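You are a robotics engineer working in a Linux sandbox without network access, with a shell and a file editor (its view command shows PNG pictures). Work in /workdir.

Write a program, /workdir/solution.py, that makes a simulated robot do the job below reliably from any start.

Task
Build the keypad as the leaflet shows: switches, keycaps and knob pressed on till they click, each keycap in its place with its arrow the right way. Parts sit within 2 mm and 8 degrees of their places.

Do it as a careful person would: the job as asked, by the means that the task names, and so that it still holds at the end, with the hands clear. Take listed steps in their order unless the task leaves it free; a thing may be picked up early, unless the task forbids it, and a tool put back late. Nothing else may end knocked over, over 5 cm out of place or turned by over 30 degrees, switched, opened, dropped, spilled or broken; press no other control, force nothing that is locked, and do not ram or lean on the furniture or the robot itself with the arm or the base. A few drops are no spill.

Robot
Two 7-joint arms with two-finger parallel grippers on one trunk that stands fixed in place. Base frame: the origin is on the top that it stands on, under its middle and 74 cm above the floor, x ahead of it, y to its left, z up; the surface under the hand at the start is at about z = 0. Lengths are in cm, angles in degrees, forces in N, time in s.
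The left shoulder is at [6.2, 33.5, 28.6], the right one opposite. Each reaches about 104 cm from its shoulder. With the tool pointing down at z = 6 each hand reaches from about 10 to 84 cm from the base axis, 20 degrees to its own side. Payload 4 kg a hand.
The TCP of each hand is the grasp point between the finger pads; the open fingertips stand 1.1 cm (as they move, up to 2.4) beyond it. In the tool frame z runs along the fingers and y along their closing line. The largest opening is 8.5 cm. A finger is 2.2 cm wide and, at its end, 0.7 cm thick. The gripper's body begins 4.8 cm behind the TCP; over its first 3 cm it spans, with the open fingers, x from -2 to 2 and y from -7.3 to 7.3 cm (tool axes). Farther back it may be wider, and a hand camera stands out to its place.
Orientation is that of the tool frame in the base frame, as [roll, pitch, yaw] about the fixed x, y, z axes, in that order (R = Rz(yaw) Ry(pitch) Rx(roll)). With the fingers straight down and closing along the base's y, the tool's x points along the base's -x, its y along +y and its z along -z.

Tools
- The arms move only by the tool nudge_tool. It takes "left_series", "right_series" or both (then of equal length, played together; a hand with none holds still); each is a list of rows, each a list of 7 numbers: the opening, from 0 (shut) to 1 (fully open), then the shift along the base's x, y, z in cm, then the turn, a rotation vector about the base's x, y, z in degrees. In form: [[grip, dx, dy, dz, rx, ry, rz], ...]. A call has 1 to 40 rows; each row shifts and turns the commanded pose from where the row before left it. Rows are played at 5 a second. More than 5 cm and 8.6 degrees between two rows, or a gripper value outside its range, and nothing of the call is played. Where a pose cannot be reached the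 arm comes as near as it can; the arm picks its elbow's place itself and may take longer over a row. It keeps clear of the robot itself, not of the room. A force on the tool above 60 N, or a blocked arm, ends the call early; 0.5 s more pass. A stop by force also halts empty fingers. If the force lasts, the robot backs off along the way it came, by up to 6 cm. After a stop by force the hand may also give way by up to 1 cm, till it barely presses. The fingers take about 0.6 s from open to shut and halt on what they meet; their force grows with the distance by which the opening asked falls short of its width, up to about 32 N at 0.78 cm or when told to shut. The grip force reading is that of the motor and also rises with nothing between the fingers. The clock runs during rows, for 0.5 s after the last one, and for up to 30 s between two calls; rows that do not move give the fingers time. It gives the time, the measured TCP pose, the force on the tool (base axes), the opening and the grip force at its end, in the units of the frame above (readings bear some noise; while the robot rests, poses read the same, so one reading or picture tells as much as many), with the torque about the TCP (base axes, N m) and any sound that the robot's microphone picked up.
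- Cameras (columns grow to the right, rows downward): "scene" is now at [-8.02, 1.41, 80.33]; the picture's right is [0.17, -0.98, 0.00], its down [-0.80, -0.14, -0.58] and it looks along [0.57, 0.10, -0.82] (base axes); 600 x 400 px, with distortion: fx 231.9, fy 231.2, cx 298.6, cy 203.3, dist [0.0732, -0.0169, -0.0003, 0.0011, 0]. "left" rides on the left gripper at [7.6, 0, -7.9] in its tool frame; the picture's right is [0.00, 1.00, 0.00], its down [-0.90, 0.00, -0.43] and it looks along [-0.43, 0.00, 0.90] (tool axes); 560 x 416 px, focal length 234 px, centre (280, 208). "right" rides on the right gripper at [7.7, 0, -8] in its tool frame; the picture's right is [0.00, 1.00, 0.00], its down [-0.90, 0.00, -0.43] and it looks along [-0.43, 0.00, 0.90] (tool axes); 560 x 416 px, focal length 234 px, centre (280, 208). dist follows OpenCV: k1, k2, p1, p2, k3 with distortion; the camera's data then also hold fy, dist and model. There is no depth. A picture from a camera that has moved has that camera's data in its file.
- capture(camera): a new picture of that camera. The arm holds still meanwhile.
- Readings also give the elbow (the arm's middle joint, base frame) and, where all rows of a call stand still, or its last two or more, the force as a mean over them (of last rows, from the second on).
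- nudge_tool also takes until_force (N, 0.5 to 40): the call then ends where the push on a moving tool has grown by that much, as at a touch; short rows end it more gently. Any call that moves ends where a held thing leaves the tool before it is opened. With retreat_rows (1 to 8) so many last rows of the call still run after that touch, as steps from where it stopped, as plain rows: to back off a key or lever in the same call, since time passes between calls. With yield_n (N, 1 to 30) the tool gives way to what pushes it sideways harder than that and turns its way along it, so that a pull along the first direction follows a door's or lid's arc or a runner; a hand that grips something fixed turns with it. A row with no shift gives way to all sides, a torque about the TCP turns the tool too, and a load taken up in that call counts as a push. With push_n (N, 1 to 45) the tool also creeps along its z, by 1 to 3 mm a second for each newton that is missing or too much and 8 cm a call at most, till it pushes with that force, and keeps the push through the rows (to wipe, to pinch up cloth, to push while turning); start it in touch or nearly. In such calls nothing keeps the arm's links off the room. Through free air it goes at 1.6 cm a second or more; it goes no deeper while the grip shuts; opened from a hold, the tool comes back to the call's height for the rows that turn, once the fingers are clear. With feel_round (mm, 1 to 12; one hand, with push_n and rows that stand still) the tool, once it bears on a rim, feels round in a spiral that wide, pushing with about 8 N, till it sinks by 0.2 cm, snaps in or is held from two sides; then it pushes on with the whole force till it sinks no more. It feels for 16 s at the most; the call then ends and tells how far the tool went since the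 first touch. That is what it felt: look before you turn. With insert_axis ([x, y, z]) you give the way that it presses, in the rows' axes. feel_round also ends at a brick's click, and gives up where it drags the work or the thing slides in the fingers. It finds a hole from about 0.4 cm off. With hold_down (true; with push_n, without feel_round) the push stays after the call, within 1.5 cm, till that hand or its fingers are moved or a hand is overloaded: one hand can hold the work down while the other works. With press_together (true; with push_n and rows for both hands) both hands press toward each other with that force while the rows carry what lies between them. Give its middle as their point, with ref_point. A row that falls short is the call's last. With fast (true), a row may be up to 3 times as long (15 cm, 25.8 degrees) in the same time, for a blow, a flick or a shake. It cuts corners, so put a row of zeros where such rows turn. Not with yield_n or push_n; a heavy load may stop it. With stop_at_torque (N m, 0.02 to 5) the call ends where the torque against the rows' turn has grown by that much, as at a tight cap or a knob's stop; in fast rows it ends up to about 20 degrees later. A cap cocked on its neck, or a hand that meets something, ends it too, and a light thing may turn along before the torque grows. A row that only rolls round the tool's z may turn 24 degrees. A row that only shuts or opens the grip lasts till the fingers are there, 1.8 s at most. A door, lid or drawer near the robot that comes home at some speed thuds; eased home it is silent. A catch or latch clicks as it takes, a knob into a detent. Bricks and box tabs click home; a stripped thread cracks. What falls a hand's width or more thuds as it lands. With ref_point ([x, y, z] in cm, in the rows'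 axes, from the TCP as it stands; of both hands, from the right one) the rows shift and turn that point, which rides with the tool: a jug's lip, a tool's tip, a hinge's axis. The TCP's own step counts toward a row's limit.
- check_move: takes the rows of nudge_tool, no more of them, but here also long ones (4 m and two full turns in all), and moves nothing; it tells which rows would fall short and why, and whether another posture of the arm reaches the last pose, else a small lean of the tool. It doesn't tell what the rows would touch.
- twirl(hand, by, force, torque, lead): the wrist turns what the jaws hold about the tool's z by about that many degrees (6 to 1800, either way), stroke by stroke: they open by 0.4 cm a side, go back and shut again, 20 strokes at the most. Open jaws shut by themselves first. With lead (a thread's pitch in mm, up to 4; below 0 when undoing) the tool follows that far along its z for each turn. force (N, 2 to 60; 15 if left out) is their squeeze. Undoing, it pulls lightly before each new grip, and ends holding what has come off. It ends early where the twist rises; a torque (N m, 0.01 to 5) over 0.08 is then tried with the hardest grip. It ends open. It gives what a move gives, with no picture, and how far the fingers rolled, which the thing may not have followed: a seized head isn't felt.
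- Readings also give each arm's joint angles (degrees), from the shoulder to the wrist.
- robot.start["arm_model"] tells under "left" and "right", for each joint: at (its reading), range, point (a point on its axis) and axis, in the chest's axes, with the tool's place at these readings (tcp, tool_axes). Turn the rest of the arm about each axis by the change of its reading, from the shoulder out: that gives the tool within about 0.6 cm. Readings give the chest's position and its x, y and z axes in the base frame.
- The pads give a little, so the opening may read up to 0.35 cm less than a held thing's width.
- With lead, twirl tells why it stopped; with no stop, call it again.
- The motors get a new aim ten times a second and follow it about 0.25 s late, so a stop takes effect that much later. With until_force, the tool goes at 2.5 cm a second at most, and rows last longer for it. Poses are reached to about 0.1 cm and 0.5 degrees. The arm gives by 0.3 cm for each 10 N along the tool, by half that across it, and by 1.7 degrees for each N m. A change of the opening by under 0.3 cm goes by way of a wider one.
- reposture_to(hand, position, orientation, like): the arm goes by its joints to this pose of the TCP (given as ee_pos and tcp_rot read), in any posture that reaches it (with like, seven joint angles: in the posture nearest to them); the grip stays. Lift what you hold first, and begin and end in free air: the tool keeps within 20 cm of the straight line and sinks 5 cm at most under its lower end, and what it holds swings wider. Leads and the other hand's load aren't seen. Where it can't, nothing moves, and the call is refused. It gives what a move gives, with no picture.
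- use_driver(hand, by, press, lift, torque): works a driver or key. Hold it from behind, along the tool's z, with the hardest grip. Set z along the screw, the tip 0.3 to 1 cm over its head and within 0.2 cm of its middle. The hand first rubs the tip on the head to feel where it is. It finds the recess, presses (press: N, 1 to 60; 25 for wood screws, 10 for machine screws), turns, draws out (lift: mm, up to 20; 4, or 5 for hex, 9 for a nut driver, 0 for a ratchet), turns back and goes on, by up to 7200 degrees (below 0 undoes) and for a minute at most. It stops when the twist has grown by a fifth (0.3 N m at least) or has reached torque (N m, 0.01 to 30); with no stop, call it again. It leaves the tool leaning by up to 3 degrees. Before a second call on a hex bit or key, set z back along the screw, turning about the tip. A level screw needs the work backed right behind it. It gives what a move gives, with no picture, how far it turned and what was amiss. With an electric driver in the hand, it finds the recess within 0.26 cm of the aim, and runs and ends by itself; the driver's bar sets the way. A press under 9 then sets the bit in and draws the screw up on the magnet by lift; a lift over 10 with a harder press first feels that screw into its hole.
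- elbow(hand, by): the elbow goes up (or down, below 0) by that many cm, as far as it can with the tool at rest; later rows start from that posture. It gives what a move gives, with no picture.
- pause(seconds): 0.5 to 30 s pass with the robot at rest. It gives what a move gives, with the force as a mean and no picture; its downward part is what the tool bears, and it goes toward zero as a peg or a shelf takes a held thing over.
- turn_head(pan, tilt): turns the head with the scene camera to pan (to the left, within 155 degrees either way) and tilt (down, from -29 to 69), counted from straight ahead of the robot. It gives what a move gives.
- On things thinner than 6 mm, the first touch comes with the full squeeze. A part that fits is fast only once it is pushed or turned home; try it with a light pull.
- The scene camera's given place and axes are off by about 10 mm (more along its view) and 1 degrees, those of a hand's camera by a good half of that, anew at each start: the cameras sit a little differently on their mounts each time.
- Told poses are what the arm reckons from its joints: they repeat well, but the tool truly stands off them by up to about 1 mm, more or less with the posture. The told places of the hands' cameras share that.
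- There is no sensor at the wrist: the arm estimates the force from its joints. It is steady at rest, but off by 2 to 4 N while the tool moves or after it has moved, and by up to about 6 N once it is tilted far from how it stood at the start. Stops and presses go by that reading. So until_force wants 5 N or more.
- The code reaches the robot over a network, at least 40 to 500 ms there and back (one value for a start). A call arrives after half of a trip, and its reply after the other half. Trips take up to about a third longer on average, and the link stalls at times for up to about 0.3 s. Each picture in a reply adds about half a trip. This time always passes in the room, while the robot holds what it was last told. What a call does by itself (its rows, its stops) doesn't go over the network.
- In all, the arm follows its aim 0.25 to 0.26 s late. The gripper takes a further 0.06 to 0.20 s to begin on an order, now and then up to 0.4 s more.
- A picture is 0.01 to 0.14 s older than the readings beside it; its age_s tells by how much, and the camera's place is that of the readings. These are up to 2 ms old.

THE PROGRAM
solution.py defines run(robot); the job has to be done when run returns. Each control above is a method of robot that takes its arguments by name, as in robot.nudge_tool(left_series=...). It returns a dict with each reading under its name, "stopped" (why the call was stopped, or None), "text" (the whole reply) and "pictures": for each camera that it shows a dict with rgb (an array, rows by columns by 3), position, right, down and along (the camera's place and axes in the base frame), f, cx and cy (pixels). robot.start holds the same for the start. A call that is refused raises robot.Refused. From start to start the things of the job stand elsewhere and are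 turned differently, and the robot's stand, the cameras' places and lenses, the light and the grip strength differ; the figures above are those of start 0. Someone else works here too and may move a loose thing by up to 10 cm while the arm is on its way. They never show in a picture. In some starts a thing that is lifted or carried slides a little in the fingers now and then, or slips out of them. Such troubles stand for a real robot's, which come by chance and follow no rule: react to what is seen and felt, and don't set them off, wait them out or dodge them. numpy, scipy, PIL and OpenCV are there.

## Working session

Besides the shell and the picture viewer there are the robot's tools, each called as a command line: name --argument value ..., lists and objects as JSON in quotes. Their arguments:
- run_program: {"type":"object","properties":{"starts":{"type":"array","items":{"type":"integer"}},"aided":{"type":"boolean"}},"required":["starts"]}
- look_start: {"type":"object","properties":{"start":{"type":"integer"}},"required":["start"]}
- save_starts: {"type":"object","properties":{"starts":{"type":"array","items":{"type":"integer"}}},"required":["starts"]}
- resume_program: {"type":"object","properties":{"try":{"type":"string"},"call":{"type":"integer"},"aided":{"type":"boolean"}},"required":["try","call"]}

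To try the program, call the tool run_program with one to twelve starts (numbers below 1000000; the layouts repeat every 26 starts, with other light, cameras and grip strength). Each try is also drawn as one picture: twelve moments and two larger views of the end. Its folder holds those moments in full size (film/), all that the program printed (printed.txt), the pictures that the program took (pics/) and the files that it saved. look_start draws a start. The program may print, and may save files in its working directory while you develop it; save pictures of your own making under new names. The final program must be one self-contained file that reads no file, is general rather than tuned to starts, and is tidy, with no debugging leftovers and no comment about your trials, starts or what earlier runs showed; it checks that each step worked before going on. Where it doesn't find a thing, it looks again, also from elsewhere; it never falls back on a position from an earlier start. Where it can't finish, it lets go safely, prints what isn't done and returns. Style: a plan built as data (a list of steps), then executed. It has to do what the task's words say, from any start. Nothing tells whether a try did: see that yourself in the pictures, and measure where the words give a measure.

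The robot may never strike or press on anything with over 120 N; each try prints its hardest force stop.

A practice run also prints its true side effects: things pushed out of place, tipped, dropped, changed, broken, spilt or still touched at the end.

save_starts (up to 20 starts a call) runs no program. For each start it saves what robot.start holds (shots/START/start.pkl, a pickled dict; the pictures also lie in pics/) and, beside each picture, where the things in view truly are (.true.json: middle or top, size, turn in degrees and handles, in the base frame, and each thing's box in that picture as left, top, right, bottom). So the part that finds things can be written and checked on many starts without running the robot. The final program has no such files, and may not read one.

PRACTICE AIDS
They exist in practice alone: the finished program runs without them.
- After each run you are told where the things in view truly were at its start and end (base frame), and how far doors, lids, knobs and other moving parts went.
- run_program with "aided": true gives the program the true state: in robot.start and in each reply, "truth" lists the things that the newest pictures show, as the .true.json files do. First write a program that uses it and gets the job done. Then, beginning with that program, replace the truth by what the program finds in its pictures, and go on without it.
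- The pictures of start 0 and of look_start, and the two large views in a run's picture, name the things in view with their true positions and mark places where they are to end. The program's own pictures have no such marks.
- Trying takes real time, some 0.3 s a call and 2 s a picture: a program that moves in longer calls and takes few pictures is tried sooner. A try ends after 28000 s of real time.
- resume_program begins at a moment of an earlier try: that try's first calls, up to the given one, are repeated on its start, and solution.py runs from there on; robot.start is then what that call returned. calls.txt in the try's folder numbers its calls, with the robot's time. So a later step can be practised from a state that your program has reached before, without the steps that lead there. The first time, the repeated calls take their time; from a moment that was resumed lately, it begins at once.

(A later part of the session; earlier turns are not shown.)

```bash
cd /workdir && cat src/30_body.py src/40_shapes.py src/50_vision.py
```

```text
class Body:
    """The robot's controls, with its latest readings and the sounds that it heard."""

    def __init__(self, robot):
        self.robot, self.reading = robot, robot.start
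        chest = shift(*robot.start["chest position"])
        chest[:3, :3] = np.array(robot.start["chest axes"]).T
        self.chains = {hand: Chain(robot.start["arm_model"][hand], chest) for hand in HANDS}
        self.grip = {hand: FULL_OPENING for hand in HANDS}
        self.sounds = []

    def call(self, control, **arguments):
        try:
            reply = getattr(self.robot, control)(**arguments)
        except self.robot.Refused as refusal:
            raise Setback(f"{control} was refused: {refusal}") from refusal
        if "left_ee_pos" in reply:
            self.reading = reply
        self.sounds += str(reply.get("heard", "")).replace(",", " ").split()
        return reply

    def pose(self, hand):
        pose = shift(*self.reading[f"{hand}_ee_pos"])
        pose[:3, :3] = Rotation.from_euler("xyz", self.reading[f"{hand}_tcp_rot"], degrees=True).as_matrix()
        return pose

    def posture(self, hand):
        return np.array(self.reading[f"{hand}_joint angles"], float)

    def opening(self, hand):
        return self.reading[f"{hand}_opening"]

    def parked(self, hand):
        return np.abs(self.posture(hand) - PARKED).max() < 10

    def rows(self, hand, step, spin, pace):
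        count = int(np.clip(np.ceil(max(length(step) / pace, length(spin) / 6)), 1, 36))
        return [[min(1.0, self.grip[hand] / FULL_OPENING), *(np.r_[step, spin] / count).tolist()]] * count

    def nudge(self, hand, step=(0, 0, 0), spin=(0, 0, 0), pace=2.5, rest=0, **options):
        rows = self.rows(hand, step, spin, pace) + self.rows(hand, (0, 0, 0), (0, 0, 0), 1) * rest
        reply = self.call("nudge_tool", **{f"{hand}_series": rows}, **options)
        if reply["stopped"] and not options:
            raise Setback(reply["stopped"])
        return reply

    def move(self, hand, goal, **options):
        """Goes straight to a pose."""
        return self.nudge(hand, *difference(self.pose(hand), goal), **options)

    def reaches(self, hand, goal):
        rows = self.rows(hand, *difference(self.pose(hand), goal), 2.5)
        return "fall short" not in self.call("check_move", **{f"{hand}_series": rows})["text"]

    def set_grip(self, hand, opening):
        if opening != self.grip[hand]:
            self.grip[hand] = opening
            self.nudge(hand, rest=1)

    def hulls(self, camera):
        """Sets of points round the pieces of the robot that a camera may see."""
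        ball = unit(lattice((-1, 0, 1), (-1, 0, 1), (-1, 0, 1)))
        hulls = [MAST[0].corners()]
        for hand, chain in self.chains.items():
            joints = [chain.shoulder * (1 - UP) + 5 * UP, *chain.forward(self.posture(hand)[None])[1][0, [1, 3, 5]]]
            if hand != camera:
                joints.append(apply(self.pose(hand), (2, 0, -10)))
            hulls += [np.vstack([a + 7.5 * ball, b + 7.5 * ball]) for a, b in zip(joints, joints[1:])]
            hulls += [apply(self.pose(hand), hull) for hull in finger_hulls(self.opening(hand))]
        return hulls

    def room(self, hand, postures, boxes, others=None, with_fingers=True):
        """The least gap, for each posture, between the arm and the boxes, the table and the robot."""
        other = HANDS[hand == "left"]
        centres, radii = self.chains[hand].balls(postures, self.opening(hand), with_fingers)
        gaps = centres[..., 2] - radii
        for box in boxes + MAST:
            gaps = np.minimum(gaps, box.distance(centres) - radii)
        for chain in self.chains.values():
            nearest = np.minimum(centres * UP, chain.shoulder * UP) + chain.shoulder * (1 - UP)
            first = 5 if chain is self.chains[hand] else 0
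            gaps[:, first:] = np.minimum(gaps, length(centres - nearest) - radii - 6.5)[:, first:]
        parked, sizes = self.chains[other].balls(np.atleast_2d(self.posture(other) if others is None else others), 8)
        crossing = length(centres[:, ::2, None] - parked[0, ::2]) - radii[::2, None] - sizes[::2] - 5
        folding = length(centres[:, 10:, None] - centres[:, None, :5]) - radii[10:, None] - 7
        return np.min([gaps.min(1), crossing.min((1, 2)), folding.min((1, 2))], 0)

    def routes(self, hand, goal):
        """Ways to a posture as lists of postures, the low and straight ones first."""
        chain, start = self.chains[hand], self.posture(hand)
        ends = chain.forward(np.array([start, goal]))[0]
        share = np.linspace(0, 1, int(length(ends[1, :3, 3] - ends[0, :3, 3]) / 22) + 2)[:, None]
        blend = start * (1 - share) + goal * share
        for height in (0, 11, 18, 27, 35, 45):
            poses = chain.forward(blend)[0]
            poses[:, :3, 3] = ends[0, :3, 3] * (1 - share) + ends[1, :3, 3] * share
            poses[:, 2, 3] = np.maximum(poses[:, 2, 3], height)
            yield [start, *chain.solve(poses, blend, 12)[0], goal]
        chance = np.random.default_rng(int(self.reading["t"] * 10))
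        for _ in range(150):
            raised = ends.copy()
            raised[:, :3, 3] += chance.uniform((-8, -8, 2), (8, 8, 30), (2, 3))
            first, last = chain.solve(raised, [start, goal], 12)[0]
            middle = (first + last) / 2
            yield [start, first, middle + (PARKED - middle) * chance.uniform(0, 1, 7), last, goal]

    def travel(self, hand, goal, boxes, pose=None):
        """Goes to a posture on a way that keeps clear of the boxes; pose is the exact place of the tool there."""
        chain, start = self.chains[hand], self.posture(hand)
        at_ends = self.room(hand, np.array([start, goal]), boxes) - 0.3
        for route in self.routes(hand, goal):
            path = np.vstack([np.linspace(a, b, int(np.abs(b - a).max() / 2) + 2) for a, b in zip(route, route[1:])])
            way = np.r_[0, np.cumsum(length(np.diff(path, axis=0) * JOINT_WEIGHTS))]
            wanted = np.minimum(1.5, np.minimum(at_ends[0] + 0.03 * way, at_ends[1] + 0.03 * (way[-1] - way)))
            if np.all(self.room(hand, path, boxes) > wanted):
                break
        else:
            raise Setback("no clear way for the arm")
        stops = [stop for stop in route[1:-1] if min(np.abs(stop - start).max(), np.abs(stop - goal).max()) > 1]
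        for stop in stops + [goal]:
            tool = pose if stop is goal and pose is not None else chain.forward(stop[None])[0][0]
            reply = self.call("reposture_to", hand=hand, position=tool[:3, 3].tolist(), like=stop.tolist(),
                              orientation=Rotation.from_matrix(tool[:3, :3]).as_euler("xyz", degrees=True).tolist())
            if reply["stopped"]:
                raise Setback(reply["stopped"])

    def options(self, hand, goals, boxes, gap, with_fingers=True):
        """For each goal pose: the cost of its best clear posture (infinite without one), and that posture."""
        chain = self.chains[hand]
        costs, best = np.full(len(goals), np.inf), np.zeros((len(goals), 7))
        postures, index = chain.postures(np.array(goals))
        if len(postures):
            room = self.room(hand, postures, boxes, PARKED, with_fingers)
            cost = (chain.strain(postures) + np.maximum(0, 3 - room) / 2
                    + length((postures - self.posture(hand)) * JOINT_WEIGHTS) / 200)
            for i in np.argsort(-cost):
                if room[i] > gap:
                    costs[index[i]], best[index[i]] = cost[i], postures[i]
        return costs, best

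    def approaches(self, hand, goals, starts, boxes):
        """Like options, for goals that are neared in a straight line; the postures are those at the starts."""
        costs, postures = self.options(hand, goals, boxes, 0.5, with_fingers=False)
        good = np.flatnonzero(np.isfinite(costs))
        if len(good):
            postures[good], reached = self.chains[hand].solve(starts[good], postures[good])
            costs[good[~reached | (self.room(hand, postures[good], boxes, PARKED, with_fingers=False) < 0.5)]] = np.inf
        return costs, postures


# ---------------------------------------------------------------- what the things look like

BLACK, CREAM, RED, WHITE, COPPER = (62, 61, 63), (200, 196, 184), (175, 62, 58), (222, 218, 212), (200, 128, 85)
METAL, BOARD, WALNUT, BEECH = (185, 187, 192), (35, 50, 38), (115, 80, 62), (195, 160, 110)


@dataclass(eq=False)
class Face:
    corners: np.ndarray
    colour: np.ndarray
    level: float

    def __post_init__(self):
        self.normal = unit(np.cross(*np.diff(self.corners[:3], axis=0)))


def rectangle(width, depth=None, x=0.0, y=0.0):
    return np.array([(1, 1), (-1, 1), (-1, -1), (1, -1)]) * (width / 2, (depth or width) / 2) + (x, y)


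def circle(width, sides=10):
    angles = np.arange(sides) * 2 * np.pi / sides
    return np.column_stack([np.cos(angles), np.sin(angles)]) * width / 2


def raised(outline, z):
    return np.column_stack([outline, np.full(len(outline), z)])


def decal(outline, z, colour):
    return Face(raised(outline, z), np.array(colour, float), z)


def prism(outline, bottom, top, colour, taper=1.0, flank=None):
    lower, upper = raised(outline, bottom), raised(outline * taper, top)
    colour, level = np.array(colour, float), (bottom + top) / 2
    flank = colour if flank is None else np.array(flank, float)
    sides = [Face(np.array([lower[i - 1], lower[i], upper[i], upper[i - 1]]), flank, level) for i in range(len(lower))]
    return sides + [Face(lower[::-1], colour, level), Face(upper, colour, level)]


def wedge(base, tip, half):
    return np.array([(base, half), (base, -half), (tip, 0)])


@dataclass(eq=False)
class Kind:
    """A sort of part. Its frame has the origin in the middle of its foot."""
    name: str
    shape: list
    tint: tuple
    width: float
    height: float
    period: int      # it looks the same after this turn about its axis
    tilts: tuple     # those at which it comes to rest
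    waist: float     # height of the middle of its flanks
    grip: float      # height of the fingertips over its foot while it is pressed on
    seat: float      # height of its foot in the finished keypad
    snag: float      # how far over its seat it stops when it misses

    def middle(self, pose):
        return apply(pose, (0, 0, self.height / 2))

    def corners(self, pose):
        return apply(pose, np.vstack([face.corners for face in self.shape]))

    def lowered(self, pose, point=(0, 0, 0)):
        """Its pose when, turned as it is, it rests over a point."""
        return shift(*(point - np.r_[self.middle(pose)[:2], self.corners(pose)[:, 2].min()])) @ pose

    def resting(self, point, yaw, tilt):
        return self.lowered(turn("z", yaw) @ turn("y", tilt), point)

    def box(self, pose, margin=0.0):
        return block(pose, (self.width, self.width, self.height), margin)


def keycap(name, colour, sign, heading):
    marks = [apply(turn("z", heading), raised(outline, 0))[:, :2] for outline in sign]
    shape = prism(rectangle(2.0), 0, 1.2, colour, 0.915) + [decal(mark, 1.2, WHITE) for mark in marks]
    return Kind(f"{name} keycap", shape, colour, 1.95, 1.2, 360, (0, 94, 180), 0.6, 0.25, 2.6, 0.4)


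DOUBLE = [wedge(-0.45, 0.04, 0.38), wedge(-0.01, 0.48, 0.38)]
KEYCAPS = [keycap("blue", (72, 104, 170), DOUBLE, 180),
           keycap("green", (62, 132, 74), [wedge(-0.32, 0.48, 0.45)], 0),
           keycap("orange", (205, 113, 52), DOUBLE, 0),
           keycap("purple", (115, 75, 140), [wedge(-0.38, 0.46, 0.45)], 90),
           keycap("teal", (53, 133, 128), [wedge(-0.38, 0.46, 0.45)], -90),
           keycap("red", (185, 62, 56), [wedge(-0.38, 0.13, 0.38), rectangle(0.22, 0.76, 0.26)], 0)]
SWITCH_TOP = (prism(rectangle(1.56), 0.8, 0.9, CREAM) + prism(rectangle(1.48), 0.9, 1.56, BLACK, 0.94)
              + prism(rectangle(0.69), 1.56, 1.63, RED) + prism(circle(0.44, sides=4), 1.63, 2.0, RED))
SWITCH_FOOT = prism(circle(0.38, sides=6), 0, 0.3, CREAM) + prism(rectangle(1.24), 0.3, 0.8, CREAM, 1.15)
SWITCH = Kind("switch", SWITCH_FOOT + SWITCH_TOP, (92, 66, 68), 1.53, 2.0, 90, (0, 35, 93, 140, 180), 1.2, 1.0, 1.4, 0.45)
KNOB = Kind("knob", prism(circle(2.82, sides=16), 0, 1.6, COPPER) + prism(circle(2.82, sides=16), 1.6, 1.8, COPPER, 0.9),
            COPPER, 2.8, 1.8, 15, (0, 90, 180), 0.9, 0.3, 2.5, 1.2)
KINDS = [SWITCH, *KEYCAPS, KNOB]

CASE_SIZE, TRAY_SIZE = (23.0, 5.2, 2.2), (13.6, 7.6, 1.6)
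HOLES = lattice(np.arange(6) * 2.5 - 8.65, [0], CASE_SIZE[2:])
SHAFT_AT = 8.04
POCKETS = lattice((-4.2, 0, 4.2), (-2.1, 2.1), [0.8])
CASE = (prism(rectangle(*CASE_SIZE[:2]), 0, 2.2, WALNUT, flank=(130, 125, 120))
        + [decal(rectangle(21.4, 5.2), 2.2, METAL)] + [decal(rectangle(1.42, x=x), z, BOARD) for x, _, z in HOLES])
SHAFT = prism(circle(1.16, sides=6), 2.2, 2.35, METAL) + prism(circle(0.62), 2.35, 3.7, METAL)
TRAY = prism(rectangle(*TRAY_SIZE[:2]), 0, 1.6, BEECH) + [
    decal(rectangle(1.5, x=x, y=y), 1.6, (95, 75, 50)) for x, y, _ in POCKETS]
LEAFLET_PROFILE = [(-9.65, 0.3), (5.2, 26.4), (9.65, 0.3)]
LEAFLET_EDGES = np.array([[(-21, *corner), (21, *corner)] for corner in LEAFLET_PROFILE]
                         + [[(x, *LEAFLET_PROFILE[0]), (x, *corner)] for corner in LEAFLET_PROFILE[1:] for x in (-21, 21)])


def leaflet_boxes(pose, margin):
    return [Box(pose @ shift(y=-9.65) @ turn("x", 60.5) @ shift(0, 15.2, -0.3), (21, 15.2, 0.4), margin),
            block(pose, (42, 19.3, 0.5), margin), block(pose @ shift(y=2), (27, 12, 9), margin),
            block(pose @ shift(y=2.5), (27, 5, 17), margin)]


def leaflet_hull(pose, margin):
    points = np.vstack([np.linspace(*edge, 9) for edge in LEAFLET_EDGES])
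    return apply(pose, points + margin * np.sign(points) * (1, 1, 0))

# ---------------------------------------------------------------- pictures

NOISE = 12.0


def smooth(image, sigma):
    return cv2.GaussianBlur(image, (0, 0), sigma).reshape(image.shape)


def dulled(image, share):
    """Lets brightness count less than colour."""
    return image - share * image.mean(2, keepdims=True)


class View:
    """A picture and the camera that took it; mounts holds each camera's correction, hulls the robot's shape."""

    def __init__(self, camera, picture, mounts, hulls):
        self.camera, self.picture, self.mounts, self.hulls = camera, picture, mounts, hulls
        self.rgb = np.asarray(picture["rgb"], np.float32)
        self.told = shift(*picture["position"])
        axes = np.column_stack([picture["right"], picture["down"], picture["along"]])
        self.told[:3, :3] = Rotation.from_matrix(axes).as_matrix()

    @property
    def pose(self):
        return self.told @ self.mounts[self.camera]

    def project(self, points, pose=None):
        local = apply(inverse(self.pose if pose is None else pose), points)
        rays = local[..., :2] / np.maximum(local[..., 2:], 0.05)
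        spread = np.minimum((rays ** 2).sum(-1, keepdims=True), 3)
        lens = self.picture
        k1, k2 = lens.get("dist", (0, 0))[:2]
        rays = rays * (1 + k1 * spread + k2 * spread ** 2)
        return rays * (lens["f"], lens.get("fy", lens["f"])) + (lens["cx"] - 0.5, lens["cy"] - 0.5)

    def clear(self, hulls=()):
        """Which pixels are hidden neither by the robot nor by the convex hulls of these sets of points."""
        mask, pose = np.ones(self.rgb.shape[:2], np.float32), self.pose
        for hull in self.hulls + list(hulls):
            ahead = hull[(hull - pose[:3, 3]) @ pose[:3, 2] > 0.5]
            if len(ahead) > 2:
                cv2.fillConvexPoly(mask, cv2.convexHull(np.round(self.project(ahead)).astype(np.int32)), 0)
        return mask

    def shows(self, points, hulls=()):
        pixels = self.project(np.atleast_2d(points))
        return ndimage.map_coordinates(self.clear(hulls), pixels.T[::-1], order=0) > 0


class Patch:
    """A piece of a picture, laid flat on the xy plane of a frame with step cm to the pixel."""

    def __init__(self, view, frame, half, step, hulls=(), detail=4.0):
        self.frame, self.step, self.detail = frame, step, detail
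        self.middle = np.ceil(np.broadcast_to(half, 2) / step)
        self.eye = apply(inverse(frame), view.pose[:3, 3])
        cells = np.stack(np.meshgrid(*[np.arange(2 * count + 1) for count in self.middle]), -1)
        pixels = np.clip(view.project(self.place(cells)), -9, 9999).astype(np.float32)
        grain = length(self.eye) / view.picture["f"] / step
        source = smooth(view.rgb, 0.45 / grain) if grain < 0.8 else view.rgb
        self.blur = max(0.6, 0.8 * grain)
        self.image = cv2.remap(source, pixels, None, cv2.INTER_CUBIC, borderMode=cv2.BORDER_REPLICATE)
        self.valid = (cv2.remap(view.clear(hulls), pixels, None, cv2.INTER_LINEAR) > 0.99)[..., None].astype(np.float32)
        self.support = smooth(self.valid, detail) + 1e-4
        self.ground = np.median(self.image[self.valid[..., 0] > 0], 0) if self.valid.any() else np.zeros(3, np.float32)

    def place(self, cells):
        """Where pixels of the patch lie in the base frame."""
        return ((np.asarray(cells) - self.middle) * self.step) @ self.frame[:3, :2].T + self.frame[:3, 3]

    def project(self, points):
        local = apply(inverse(self.frame), points)
        depth = self.eye[2] / np.maximum(self.eye[2] - local[..., 2:], 0.5)
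        return (self.eye[:2] + (local[..., :2] - self.eye[:2]) * depth) / self.step + self.middle

    def outlines(self, figure, pose):
        """The faces of a figure that look at the camera, from back to front, with outline and shaded colour."""
        eye = apply(self.frame, self.eye)
        pieces = [(shape, pose @ offset) for shape, offset in figure]
        seen = []
        for shape, place in pieces[:1] + sorted(pieces[1:], key=lambda piece: -length(piece[1][:3, 3] - eye)):
            local = apply(inverse(place), eye)
            faces = sorted((face for face in shape if face.normal @ (local - face.corners[0]) > 0),
                           key=lambda face: -abs(face.level - local[2]))
            corners = self.project(apply(place, np.vstack([face.corners for face in faces])))
            for face, outline in zip(faces, np.split(corners, np.cumsum([len(face.corners) for face in faces]))):
                seen.append((face, outline, face.colour * (0.65 + 0.35 * (place[2, :3] @ face.normal))))
        return seen

    def draw(self, outlines, inks, ground, fine):
        canvas = np.empty((self.image.shape[0] * fine, self.image.shape[1] * fine, len(ground)), np.uint8)
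        cv2.rectangle(canvas, (0, 0), canvas.shape[1::-1], np.asarray(ground, float).tolist(), -1)
        for outline, ink in zip(outlines, inks):
            corners = np.round(((outline + 0.5) * fine - 0.5) * 16).astype(np.int32)
            cv2.fillConvexPoly(canvas, corners, np.asarray(ink, float).tolist(), shift=4)
        return canvas

    def paint(self, outlines, colours, ground, fine=4):
        canvas = self.draw(outlines, colours, ground, fine)
        return smooth(cv2.resize(canvas, self.image.shape[1::-1], interpolation=cv2.INTER_AREA).astype(np.float32),
                      self.blur)

    def sharpen(self, image, share=1.0):
        """Takes out slow changes, as those of light and shade."""
        return (image - share * smooth(image * self.valid, self.detail) / self.support) * self.valid

    def match(self, figure, poses, reach=np.inf, dulling=0.0):
        """Shifts each pose within the plane to where the figure looks most like the picture; the best come first."""
        image = dulled(self.sharpen(self.image), dulling)
        energy = (image ** 2).sum(2)
        found = []
        for pose in poses:
            _, outlines, colours = zip(*self.outlines(figure, pose))
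            corners = np.vstack(outlines)
            low = np.maximum(corners.min(0) - self.detail, 0).astype(int)
            crop = tuple(slice(a, int(b + self.detail + 2)) for a, b in zip(low, corners.max(0)))[::-1]
            window = (smooth(self.draw(outlines, [[255]] * len(outlines), [0], 1)[crop], 1.5) > 20).astype(np.float32)
            model = self.paint(outlines, colours, self.ground, 2)[crop]
            model = dulled(model - smooth(model, self.detail), dulling) * window
            power = np.maximum(cv2.matchTemplate(energy, window, cv2.TM_CCORR), 0) + 0.1 * (model ** 2).sum()
            score = cv2.matchTemplate(image, model, cv2.TM_CCORR) / np.sqrt(power * (model ** 2).sum())
            down, right = np.ogrid[:score.shape[0], :score.shape[1]]
            near = np.hypot(right - low[0], down - low[1]) * self.step <= reach
            _, best, _, cell = cv2.minMaxLoc(score * near)
            found.append((best, shift(*(self.place(cell) - self.place(low))) @ pose))
        return sorted(found, key=lambda item: -item[0])

    def explain(self, figure, pose):
        """Gives each face the colour that suits the picture best; returns the colours and what is left over."""
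        faces, outlines, shades = zip(*self.outlines(figure, pose))
        usual = {None: self.ground, **dict(zip(faces, shades))}
        labels = {face: label for label, face in enumerate(usual)}
        rows, columns = self.image.shape[:2]
        cells = np.arange(rows * columns).reshape(rows, columns).repeat(4, 0).repeat(4, 1) * len(labels)
        canvas = self.draw(outlines, [[labels[face]] for face in faces], [0], 4)
        cover = np.bincount((cells + canvas[..., 0]).ravel(), minlength=rows * columns * len(labels)) / 16
        cover = smooth(cover.reshape(rows, columns, -1).astype(np.float32), self.blur)
        design = self.sharpen(cover, 0.9).reshape(rows * columns, -1)
        pull = np.diag(0.004 * (cover * self.valid).sum((0, 1)) + 0.1)
        colours = np.array(list(usual.values()), np.float32)
        left = rest = self.sharpen(self.image, 0.9).reshape(-1, 3) - design @ colours
        for scale in (60, 20):
            weighted = design / (1 + (left ** 2).mean(1, keepdims=True) / scale ** 2)
            change = np.linalg.solve(weighted.T @ design + pull, weighted.T @ rest).astype(np.float32)
            left = rest - design @ change
        return dict(zip(usual, np.clip(colours + change, 0, 255))), left, (pull @ change ** 2).mean(1).sum()

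    def portray(self, figure, pose, colours):
        faces, outlines, shades = zip(*self.outlines(figure, pose))
        return self.paint(outlines, [colours.get(face, shade) for face, shade in zip(faces, shades)], colours[None])


def fit(patches, figure, pose, spread, pivot=None, radius=1.0, rounds=10):
    """Moves a figure till it suits the patches; returns its pose and the misfit.

    spread tells how far it may be off along and about the axes of pivot; radius is its size.
    """
    pivot = shift(*pose[:3, 3]) if pivot is None else pivot
    free = np.flatnonzero(spread)
    steps = (0.6 * patches[0].step * np.repeat([1, np.degrees(1 / radius)], 3))[free]
    stiffness = (steps / np.array(spread)[free]) ** 2 * 3

    def posed(values):
        return pivot @ twist(np.eye(6)[:, free] @ (values * steps)) @ inverse(pivot) @ pose

    values, best = np.zeros(len(free)), (np.inf, pose)
    for remaining in range(rounds, -1, -1):
        curvature, slope, misfit = np.diag(stiffness), -stiffness * values, stiffness @ values ** 2
        for patch in patches:
            colours, left, oddness = patch.explain(figure, posed(values))
            excess = 1 + (left ** 2).mean(1) / NOISE ** 2
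            misfit += np.log(excess).sum() + oddness / NOISE ** 2
            if remaining:
                changes = np.array([patch.sharpen(patch.portray(figure, posed(values + way), colours)
                                                  - patch.portray(figure, posed(values - way), colours), 0.9).ravel()
                                    for way in np.eye(len(free))]) / 2
                weighted = changes / excess.repeat(3) / (3 * NOISE ** 2)
                curvature, slope = curvature + weighted @ changes.T, slope + weighted @ left.ravel()
        best = min(best, (misfit, posed(values)), key=lambda item: item[0])
        change = np.linalg.solve(curvature, slope) * 1.3
        if np.abs(change).max() < 0.08:
            break
        values = values + np.clip(change, -3, 3)
    return best[::-1]


def resemblance(patch, figure, pose, colours=None):
    """How well a figure's look agrees with the picture round it, up to 1."""
    outlines = [outline for _, outline, _ in patch.outlines(figure, pose)]
    window = smooth(patch.draw(outlines, [[255]] * len(outlines), [0], 1), 1.5) > 20
    drawn = patch.portray(figure, pose, colours or {None: patch.ground})
    seen, drawn = (dulled(smooth(patch.sharpen(image), 0.7), 0.65) * window for image in (patch.image, drawn))
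    return float(unit(seen.ravel()) @ unit(drawn.ravel()))
```

```bash
cd /workdir && cat src/60_finding.py src/70_scout.py
```

```text
# ---------------------------------------------------------------- finding things in pictures

def warmth(image):
    """How much redder than the grey table each pixel is: paper a little, wood a lot."""
    warm = (image[..., 0] - image[..., 2]) / (image.sum(2) + 10)
    pale = image.min(2)
    return warm - np.quantile(warm[pale >= np.quantile(pale, 0.8)], 0.35)


def leaflet_cues(view):
    """For each pixel: how much it looks like paper, and the strength and doubled direction of its edge."""
    image = cv2.medianBlur(cv2.morphologyEx(view.rgb, cv2.MORPH_CLOSE, np.ones((5, 5))), 5)
    paper = np.interp(warmth(image), (-0.08, -0.02, 0.01, 0.13, 0.2), (-3, 0, 1.5, 1.5, -4))
    printed = smooth((view.rgb.min(2) < 0.78 * image.min(2)).astype(np.float32), 3)
    paper = np.minimum(paper, 4 * printed)
    pale = np.log(smooth(image.mean(2), 0.8) + 60)
    slope = (cv2.Sobel(pale, -1, 1, 0) + 1j * cv2.Sobel(pale, -1, 0, 1)) / 8
    edges = slope ** 2 / (np.abs(slope) ** 2 + 0.015 ** 2)
    weight = view.clear() * (3 if view.camera == "scene" else 1)
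    return np.dstack([paper, edges.real, edges.imag]).astype(np.float32) * weight[..., None]


def find_leaflet(views, near=None):
    """The leaflet's pose that has the most paper inside its outline and the most edges along it."""
    rim = np.vstack([np.linspace(*edge, 10)[1:-1] for edge in LEAFLET_EDGES])
    front, top, back = np.array(LEAFLET_PROFILE)
    inside = [(x, *(front + (end - front) * share)) for x in np.linspace(-19, 19, 7)
              for end in (top, back) for share in (0.1, 0.4, 0.7, 0.92)]
    points = np.stack([inside, rim, rim + np.repeat(unit(np.diff(LEAFLET_EDGES, axis=1))[:, 0], 8, 0)])
    cues = [leaflet_cues(view) for view in views]

    def support(guesses, view, cue):
        heading, middle = np.exp(1j * np.radians(guesses[:, 2])), guesses[:, 0] + 1j * guesses[:, 1]
        plan = (points[..., 0] + 1j * points[..., 1])[..., None] * heading + middle
        placed = np.stack(np.broadcast_arrays(plan.real, plan.imag, points[..., 2:]), -1)
        pixels = np.clip(view.project(placed), -999, 9999).astype(np.float32)
        paper, edges = (cv2.remap(cue, some, None, cv2.INTER_LINEAR) for some in pixels[:2])
        behind = ((complex(*view.pose[:2, 3]) - middle) / heading).imag - front[0]
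        facing = np.clip(1.3 - 1.5 * np.arctan2(behind, view.pose[2, 3]), 0, 1.5)
        paper = np.where(paper[..., 0] > 0, facing, 1) * paper[..., 0]
        u, v = np.moveaxis(unit(pixels[2] - pixels[1]), -1, 0)
        return (0.5 * paper + edges[..., 1] * (v * v - u * u) - edges[..., 2] * 2 * u * v).mean(0)

    chance = np.random.default_rng(0)
    guesses = lattice(np.arange(0, 90, 4), np.arange(-60, 61, 4), np.arange(0, 360, 10))
    if near is not None:
        guesses = chance.normal((*near[:2, 3], yaw_of(near)), (1.5, 1.5, 2), (2000, 3))
    for blur, keep, spread in ((4, 300, 1.6), (2.5, 100, 0.8), (1.5, 50, 0.4), (1.5, 1, 0)):
        blurred = [smooth(cue, blur) * np.float32([near is None or 0.3, 1, 1]) for cue in cues]
        scores = np.concatenate([sum(support(some, *seen) for seen in zip(views, blurred))
                                 for some in np.array_split(guesses, len(guesses) // 1000 + 1)])
        guesses = chance.normal(guesses[np.argsort(-scores)[:keep]].repeat(40, 0), np.multiply(spread, (1, 1, 2.5)))
    return flat(*guesses[0]), scores.max()


def tones(rgb):
    """Brightness and two measures of colour that hardly change with the light."""
    red, green, blue = np.moveaxis(np.maximum(rgb, 0), -1, 0)
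    level = (red + green + blue) / 3 + 30
    return np.stack([0.5 * np.log(level), (red - green) / level, (red + green - 2 * blue) / level / 2], -1)


@dataclass(eq=False)
class Spot:
    """Something of a part's size that stands out from its surroundings."""
    point: np.ndarray
    strength: float
    tone: np.ndarray
    ground: np.ndarray

    def odds(self, kind):
        """How well its colour suits a kind of part, up to 1."""
        seen, usual = (self.tone - self.ground)[1:], (tones(np.array(kind.tint, float)) - self.ground)[1:]
        share = np.clip(seen @ usual / (usual @ usual + 1e-6), 0.55, 1.3)
        return float(np.exp(-(length(seen - share * usual) / 0.17) ** 2))


def find_spots(patch):
    filled = np.where(patch.valid > 0, patch.image, smooth(patch.image * patch.valid, patch.detail) / patch.support)
    ground = tones(cv2.medianBlur(np.clip(filled, 0, 255).astype(np.uint8), 2 * int(3.2 / patch.step) + 1).astype(np.float32))
    tone = tones(filled)
    sigma = 0.8 / patch.step
    contrast = smooth(length(smooth(tone - ground, 0.7)) * patch.valid[..., 0], sigma)
    xx, yy, xy = (cv2.Sobel(contrast, -1, *order) / 4 for order in ((2, 0), (0, 2), (1, 1)))
    strength = -((xx + yy) / 2 + np.hypot((xx - yy) / 2, xy)) * sigma ** 2 * patch.valid[..., 0]
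    peaks = (strength == ndimage.maximum_filter(strength, int(2.2 / patch.step))) & (strength > 0.008)
    tone = smooth(tone, 0.4 / patch.step)
    return [Spot(patch.place((u, v)), strength[v, u], tone[v, u], ground[v, u]) for v, u in np.argwhere(peaks)]


@dataclass(eq=False)
class Part:
    kind: Kind
    pose: np.ndarray
    score: float = 1.0

    @property
    def middle(self):
        return self.kind.middle(self.pose)


def alone(shape):
    return [(shape, np.eye(4))]


def close_ups(views, kind, pose, hulls=()):
    return [Patch(view, shift(*kind.middle(pose)), 1 + 0.6 * kind.width, 0.07, hulls) for view in views]


def rating(patches, kind, pose):
    """How sure it is that such a part lies there, by its usual colours and by those that suit best."""
    figure = alone(kind.shape)
    return float(np.mean([resemblance(patch, figure, pose, colours) for patch in patches
                          for colours in (None, patch.explain(figure, pose)[0])]))


def shows_stem(patch, pose):
    """Whether there is red where a switch would have its stem."""
    red = tones(smooth(patch.image, 1.5)) @ (0, 1, -0.8)
    near = length(np.dstack(np.indices(red.shape)[::-1]) - patch.project(apply(pose, (0, 0, 1.75)))) < 0.3 / patch.step
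    return red.max(where=near, initial=0) > 0.17


def identify(views, points, kinds, hulls=()):
    """The part that best explains the views, if it rests on one of the points; None if none does."""
    guesses = []
    for point in points:
        patches = [Patch(view, shift(*point + UP), 3.6, 0.12, hulls) for view in views]
        for kind, patch in itertools.product(kinds, patches):
            for tilt in kind.tilts:
                poses = [kind.resting(point, yaw, tilt) for yaw in range(0, 360 if tilt % 180 else min(kind.period, 90), 15)]
                _, found = patch.match(alone(kind.shape), poses, 1.4, 0.65)[0]
                for pose in (found @ turn("z", angle) for angle in range(0, kind.period if tilt < 180 else 1, 90)):
                    score = np.mean([resemblance(other, alone(kind.shape), pose) for other in patches])
                    guesses.append((score + 0.08 * (tilt == 0), kind, pose, tilt, point[2]))
    guesses.sort(key=lambda guess: -guess[0])
    parts = []
    for score, kind, guess, tilt, floor in guesses[:8]:
        patches = close_ups(views, kind, guess, hulls)
        steady = floor < 1 and tilt % 90 < 5
        freedoms = [False] * (steady or len(views) < 2) + [True] * (len(views) > 1 and (kind is SWITCH or not steady))
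        for free in freedoms if score > max(0.4, guesses[0][0] - 0.15) else ():
            spread = (1, 1, 0.3, 15, 15, 20) if free else (1, 1, 0.1, 0, 0, 20)
            pose, _ = fit(patches, alone(kind.shape), guess, spread, patches[0].frame, rounds=18)
            sureness = rating(patches, kind, pose)
            if kind is SWITCH and not any(shows_stem(patch, pose) for patch in patches):
                sureness -= 0.12 if tilt > 120 and floor == 0 else 0.25
            if steady and not free:
                pose, sureness = kind.lowered(pose, (*kind.middle(pose)[:2], floor)), sureness + 0.03
            parts.append(Part(kind, pose, sureness))
    return max((part for part in parts if part.score > 0.66), key=lambda part: part.score, default=None)


def find_table(view, leaflet, anchors):
    """Outline of the stretch without wood that surrounds the anchors."""
    patch = Patch(view, shift(45, 0, 1), 68, 0.25, [leaflet_hull(leaflet, 2)])
    plain = (warmth(smooth(patch.image, 1) * patch.valid) < 0.11) & (patch.valid[..., 0] > 0)
    labels, _ = ndimage.label(ndimage.binary_erosion(plain, iterations=int(1.8 / patch.step)))
    points = patch.place(np.dstack(np.indices(plain.shape)[::-1]))[..., :2]
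    near = np.any([length(points - anchor[:2, 3]) < 10 for anchor in anchors], 0)
    return cv2.convexHull(points[near | np.isin(labels, labels[near & (labels > 0)])].astype(np.float32))


def find_flat(view, figure, size, near=None, reach=16, turns=range(-36, 37, 3), hulls=()):
    """Score and pose of the case or the tray: about a known pose, or else anywhere on the table."""
    step = float(np.clip(view.pose[2, 3] / 150, 0.16, 0.3))
    if near is None:
        near, reach, turns = shift(45), 60, range(0, 360, 4)
    patch = Patch(view, shift(*near[:2, 3], size[2]), reach + size[0] / 2 + 3, step, hulls)
    return patch.match(figure, [near @ turn("z", angle) for angle in turns], reach)[0]


def refine_flat(view, figure, size, pose, hulls=()):
    for step in (0.14, 0.07):
        patch = Patch(view, pose @ shift(z=size[2]), (size[0] / 2 + 1, size[1] / 2 + 0.8), step, hulls)
        pose, _ = fit([patch], figure, pose, (1, 1, 0, 0, 0, 5), pose, size[0] / 3)
    return pose


def sight_holes(view, case):
    """Where in the picture the middles of the empty case's holes are, and which of them can be seen."""
    middle = shift(*HOLES.mean(0))
    for step, spread in ((0.16, (1, 1, 2, 0, 0, 5)), (0.06, (1, 1, 1, 1, 1, 3))):
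        case, _ = fit([Patch(view, case @ middle, (7.8, 1.9), step)], alone(CASE), case, spread, case @ middle, 5)
    return view.project(apply(case, HOLES)), view.shows(apply(case, HOLES))


def solve_mount(sightings, case):
    """The camera's correction and the case's pose that suit all sightings, and the error left in pixels."""
    def errors(values):
        holes = apply(flat(*values[6:]), HOLES)
        return np.concatenate([(view.project(holes, view.told @ twist(values[:6])) - pixels)[seen].ravel()
                               for view, pixels, seen in sightings] + [0.3 * values[:6]])

    result = least_squares(errors, np.r_[np.zeros(6), case[:2, 3], yaw_of(case)])
    return twist(result.x[:6]), flat(*result.x[6:]), np.sqrt(np.mean(result.fun ** 2))

# ---------------------------------------------------------------- keeping track of the table

SIGHT_LINE = np.array([-0.26, 0.0, 0.966])
VIEWPOINTS = lattice(range(0, 360, 30), (-20, 0, 20, 40, 60), (1, 1.35, 1.9))


class Scout:
    """Looks with the three cameras and keeps what is known about the things on the table."""

    def __init__(self, body):
        self.body = body
        self.mounts = {camera: np.eye(4) for camera in (*HANDS, "scene")}
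        self.leaflet = self.case = self.tray = self.table = self.focus = None
        self.doubt = 3.5
        self.spots, self.parts, self.seated = [], [], []
        self.chance = np.random.default_rng(0)

    def capture(self, camera):
        picture = self.body.call("capture", camera=camera)["pictures"][camera]
        return View(camera, picture, self.mounts, self.body.hulls(camera))

    def keypad(self):
        """The figure of the case with what is on it so far."""
        pieces = {SHAFT_AT: (SHAFT, shift(SHAFT_AT))}
        pieces.update({x: (SWITCH_TOP if kind is SWITCH else kind.shape, shift(x, 0, kind.seat))
                       for kind, x in self.seated})
        return alone(CASE) + list(pieces.values())

    def is_seated(self, part):
        return any(length(kind.middle(self.case @ shift(x, 0, kind.seat)) - part.middle) < 0.5 + 0.8 * (kind is part.kind)
                   for kind, x in self.seated)

    def screens(self):
        return [leaflet_hull(self.leaflet, self.doubt)]

    def boxes(self, without=None):
        """All that the arms have to keep clear of."""
        if self.leaflet is None:
            return [block(shift(70), (100, 200, 28))]
        return [Surroundings(np.vstack([self.table[:, 0], lattice((0, 12), (-38, 38))])),
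                *leaflet_boxes(self.leaflet, self.doubt), block(self.tray, TRAY_SIZE),
                block(self.case, CASE_SIZE), block(self.case @ shift(SHAFT_AT), (0.7, 0.7, 3.7)),
                *(kind.box(self.case @ shift(x, 0, kind.seat)) for kind, x in self.seated),
                *(part.kind.box(part.pose) for part in self.parts if part is not without),
                *(Box(shift(*spot.point), (1.3, 1.3, 1)) for spot in self.spots if spot.strength > 0.04)]

    def inland(self, point):
        """How far a point is from the table's edge."""
        return cv2.pointPolygonTest(self.table, (float(point[0]), float(point[1])), True)

    def park(self, hands=HANDS):
        for hand in hands:
            if not self.body.parked(hand):
                self.body.travel(hand, PARKED, self.boxes())

    def go(self, hand, posture, pose):
        self.park([other for other in HANDS if other != hand])
        self.body.travel(hand, posture, self.boxes(), pose)

    def look(self, point, distance, hands=HANDS, unlike=()):
        """Takes a picture of a point with a hand's camera, from another side than the views in unlike."""
        poses = np.array([flat(*point[:2], yaw, point[2]) @ FINGERS_DOWN @ turn("y", pitch)
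                          @ shift(*-(CAMERA_MOUNT[:3, 3] + SIGHT_LINE * distance * farther))
                          for yaw, pitch, farther in VIEWPOINTS])
        lines = (poses @ CAMERA_MOUNT)[:, :3, 3] - point
        extra = np.abs(VIEWPOINTS[:, 1] - 5) / 60 + 5 * (VIEWPOINTS[:, 2] - 1) + self.chance.uniform(0, 0.3, len(poses))
        for view in unlike:
            apart = np.degrees(np.arccos(np.clip(unit(lines) @ unit(view.pose[:3, 3] - point), -1, 1)))
            extra += np.maximum(0, 32 - apart) / 8 + 1.5 * np.maximum(0, poses[:, :3, 1] @ view.pose[:3, 0] - 0.3)
        way = point + unit(lines)[:, None] * np.geomspace(1.5, distance, 12)[:, None]
        for box in leaflet_boxes(self.leaflet, 0.5) + MAST:
            extra += 10 * (box.distance(way).min(1) < 0)
        choices = []
        for hand in hands:
            costs, postures = self.body.options(hand, poses, self.boxes(), 1.2)
            costs += extra + 2 * self.body.parked(hand)
            choices += [(costs[i], hand, postures[i], poses[i]) for i in np.argsort(costs)[:3] if np.isfinite(costs[i])]
        for _, hand, posture, pose in sorted(choices, key=lambda choice: choice[0]):
            with suppress(Setback):
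                self.go(hand, posture, pose)
                return self.capture(hand)
        raise Setback("no camera gets there")

    def survey(self):
        """Finds the case, the tray, the table's outline and the leaflet from high above."""
        views = []
        for hand in HANDS:
            self.body.nudge(hand, (0, 0, max(0.0, 42 - self.body.pose(hand)[2, 3])), pace=4.5)
            views.append(self.capture(hand))
        self.park()
        views += [self.capture(hand) for hand in HANDS]
        for pan in (0, 25, -25):
            self.body.call("turn_head", pan=pan, tilt=60)
            scene = self.capture("scene")
            case_score, self.case = find_flat(scene, self.keypad(), CASE_SIZE)
            tray_score, self.tray = find_flat(scene, alone(TRAY), TRAY_SIZE)
            leaflet, leaflet_score = find_leaflet(views + [scene])
            if case_score > 0.55 and tray_score > 0.47 and leaflet_score > 1.2:
                self.leaflet = leaflet
                self.table = find_table(scene, leaflet, (self.case, self.tray))
                return
        raise Setback("the case, the tray and the leaflet are not all in view")

    def calibrate(self, hand):
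        """Finds out how a hand's camera truly sits, from views of the case's holes."""
        sightings = []
        for distance in (24, 17, 14, 15, 19):
            view = self.look(apply(self.case, HOLES.mean(0)), distance, [hand], [seen[0] for seen in sightings])
            score, case = find_flat(view, self.keypad(), CASE_SIZE, self.case)
            sightings.append((view, *sight_holes(view, case)))
            mount, case, error = solve_mount(sightings, case)
            if score < 0.42 or error > 0.6:
                self.find_case([hand])
                raise Setback("the views of the case do not agree")
            self.mounts[hand], self.case = mount, case

    def measure(self):
        """Takes a closer look at the leaflet and the tray, and lists what may be parts."""
        views = [self.look(apply(self.leaflet, (0, -2, 8)), 52)]
        views.append(self.look(apply(self.leaflet, (0, -2, 8)), 52, unlike=views))
        self.leaflet, _ = find_leaflet(views, self.leaflet)
        self.doubt = 0.9
        self.overlook()
        view = self.look(self.tray[:3, 3] + UP, 26)
        score, tray = find_flat(view, alone(TRAY), TRAY_SIZE, self.tray, 8)
        if score < 0.4:
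            raise Setback("the tray is not where it seemed")
        self.tray = refine_flat(view, alone(TRAY), TRAY_SIZE, tray)
        self.suspect(SWITCH, self.tray[:3, 3] + UP)

    def overlook(self):
        """Lists anew, with the head's camera, what may be parts."""
        self.park()
        view = self.capture("scene")
        _, case = find_flat(view, self.keypad(), CASE_SIZE, self.case)
        _, tray = find_flat(view, alone(TRAY), TRAY_SIZE, self.tray)
        self.table = find_table(view, self.leaflet, (case, tray))
        offset = self.case[:3, 3] - case[:3, 3]
        if length(offset) < 6:
            self.mounts["scene"] = inverse(view.told) @ shift(*offset) @ view.pose
            self.table += offset[:2].astype(np.float32)
        self.spots = []
        self.note_spots(view, (45, 0), 68)

    def note_spots(self, view, middle, half):
        """Replaces the spots that a view covers by those that it shows, and returns these."""
        patch = Patch(view, shift(*middle[:2], 1), half, 0.25, self.screens())
        if self.spots:
            points = np.array([spot.point for spot in self.spots])
            covered = view.shows(points, self.screens()) & (np.abs(points[:, :2] - middle[:2]).max(1) < half - 1)
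            self.spots = list(itertools.compress(self.spots, ~covered))
        taken = [patch.project(apply(self.case, (x, 0, kind.seat + 0.8 * kind.height))) for kind, x in self.seated]
        spots = [spot for spot in find_spots(patch) if self.inland(spot.point) > -1
                 and all(length(patch.project(spot.point) - cell) * patch.step > 1.1 for cell in taken)]
        fixtures = [block(self.case, np.add(CASE_SIZE, 1)).corners(), block(self.tray, TRAY_SIZE).corners()]
        for spot, apart in zip(spots, view.shows(np.reshape([spot.point for spot in spots], (-1, 3)), fixtures)):
            spot.strength = spot.strength if apart else min(spot.strength, 0.02)
        self.spots += [spot for spot in spots if all(length(spot.point - part.middle) > 2 for part in self.parts)]
        return spots

    def find_case(self, hands):
        """Finds the case anew, after it may have been moved."""
        for distance in (26, 40, 26, 55, 26):
            view = self.look(self.case[:3, 3] + 2 * UP, distance, hands)
            score, case = find_flat(view, self.keypad(), CASE_SIZE, self.case, 20, range(0, 360, 3), self.screens())
            if score > 0.42:
                self.case = refine_flat(view, self.keypad(), CASE_SIZE, case)
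                if view.shows(block(self.case, CASE_SIZE).corners()).mean() > 0.6:
                    return
        raise Setback("the case is not in view")

    def supports(self, view, point):
        """The points, on the table, the tray or the keypad, on which a thing seen toward a point may rest."""
        eye = view.pose[:3, 3]
        tray, case = block(self.tray, TRAY_SIZE), block(self.case, CASE_SIZE)
        for floor, box in ((0, None), (0.8, tray), (1.6, tray), (1.8, case), (2.3, case), (3.0, case), (3.7, case)):
            foot = eye + (point - eye) * (floor + 1 - eye[2]) / (point[2] - eye[2]) - UP
            low = foot * (1 - UP) + 0.8 * UP
            if box.distance(low) < 0.3 if box else min(tray.distance(low), case.distance(low)) > -0.5:
                yield foot

    def inspect(self, point, kind, thorough):
        """Looks at a place from two sides and tells the parts there apart; returns those that it is sure of."""
        self.spots = [spot for spot in self.spots if length(spot.point - point) > 0.1]
        self.parts = [part for part in self.parts if length(part.middle - point) > 0.1]
        first = self.look(point, 17)
        second = self.look(point, 16, [first.camera], [first])
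        if length(self.tray[:3, 3] - point) < 11:
            self.tray = refine_flat(second, alone(TRAY), TRAY_SIZE, self.tray)
        if length(self.case[:3, 3] - point) < 28:
            score, moved = max(self.spot_case(view) for view in (first, second))
            if score > 0.42 and moved:
                self.find_case([first.camera])
        leads = [(spot.point, [other for other in KINDS if other in (kind, SWITCH) or spot.odds(other) > 0.1])
                 for spot in self.note_spots(second, point, 20) if thorough or spot.strength > 0.02]
        leads += [(pocket + UP, [SWITCH]) for pocket in apply(self.tray, POCKETS)]
        found, cleared = [], []
        for lead, kinds in leads:
            around = lead + lattice((-0.9, 0.9), (-0.9, 0.9), [0])
            views = [view for view in (second, first) if view.shows(around).all()]
            if length(lead - point) < 8 and second in views:
                part = identify(views, list(self.supports(second, lead)), kinds, self.screens())
                found += [(part, len(views))] if part and not self.is_seated(part) else []
                cleared.append(lead)
        self.spots = [spot for spot in self.spots if all(length(spot.point - lead) > 0.1 for lead in cleared)
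                      and length(spot.point - point) > 3]
        self.parts = [part for part in self.parts if length(part.middle - point) > 7 or not second.shows(part.middle)[0]]
        for part, _ in sorted(found, key=lambda item: item[0].score):
            self.parts = [other for other in self.parts if length(other.middle - part.middle) > 1.6] + [part]
        return [part for part, count in found if count == 2 and part in self.parts and length(part.middle - point) < 4]

    def next_lead(self, kind, least):
        """Where a part of a kind most likely is."""
        leads = [(1 + part.score, part.middle) for part in self.parts if part.kind is kind]
        leads += [(spot.odds(kind) * min(1, spot.strength / 0.06), spot.point) for spot in self.spots]
        leads = [(odds - length(point - self.focus) / 200, point) for odds, point in leads if odds > least]
        return max(leads, key=lambda lead: lead[0], default=(0, None))[1]

    def look_round(self):
        with suppress(Setback):
            self.note_spots(self.look(self.focus, 34), self.focus, 28)

    def sweep(self):
        for point in lattice(range(15, 100, 24), range(-60, 61, 24), [1]):
            if self.inland(point) > 2 and length(point - self.case[:3, 3]) < 60:
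                self.focus = point
                self.look_round()
        self.suspect(SWITCH, self.tray[:3, 3] + UP)

    def find(self, kind, thorough=False):
        """Finds a loose part of a kind, searching ever more widely."""
        for widen, least in ((None, 0.5), (self.look_round, 0.4), (self.overlook, 0.2), (self.sweep, 0.1)):
            if widen:
                widen()
            for _ in range(8):
                point = self.next_lead(kind, least)
                if point is None:
                    break
                self.focus = point
                with suppress(Setback):
                    parts = [part for part in self.inspect(point, kind, thorough or least < 0.3) if part.kind is kind]
                    if parts:
                        return min(parts, key=lambda part: tilt_of(part.pose) - 20 * part.score)
        raise Setback(f"no {kind.name} was found")

    def pinpoint(self, view, kind, pose, reach):
        """The part that a view shows within reach of a pose and turned as that is; None without one."""
        figure = alone(kind.shape)
        _, seen = Patch(view, shift(*kind.middle(pose)), 3.6, 0.12).match(figure, [pose], reach, 0.65)[0]
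        patches = close_ups([view], kind, seen)
        seen, _ = fit(patches, figure, seen, (1, 1, 0, 0, 0, 20 * (kind is not KNOB)), patches[0].frame)
        scores = [rating(patches, kind, seen @ turn("z", angle)) for angle in range(0, kind.period, 90)]
        near = length(kind.middle(seen) - kind.middle(pose)) <= reach
        return Part(kind, seen, scores[0]) if near and scores[0] > max(0.6, max(scores) - 0.005) else None

    def spot_case(self, view, hulls=()):
        """How well a view shows the case, and whether that is somewhere else than it was."""
        score, case = find_flat(view, self.keypad(), CASE_SIZE, self.case, 12, hulls=hulls)
        return score, length(case[:3, 3] - self.case[:3, 3]) > 0.6 or abs(yaw_of(inverse(case) @ self.case)) > 4

    def follow_case(self, view, hulls=()):
        """Refines the case's pose from a close view; returns whether it is still about where it was."""
        score, moved = self.spot_case(view, hulls)
        if score < 0.25 or moved:
            return False
        self.case = refine_flat(view, self.keypad(), CASE_SIZE, self.case, hulls)
        return True

    def suspect(self, kind, point):
        """Notes where a part that went astray should be looked for first."""
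        self.focus = point
        self.parts.append(Part(kind, shift(*point - UP * kind.height / 2)))
```

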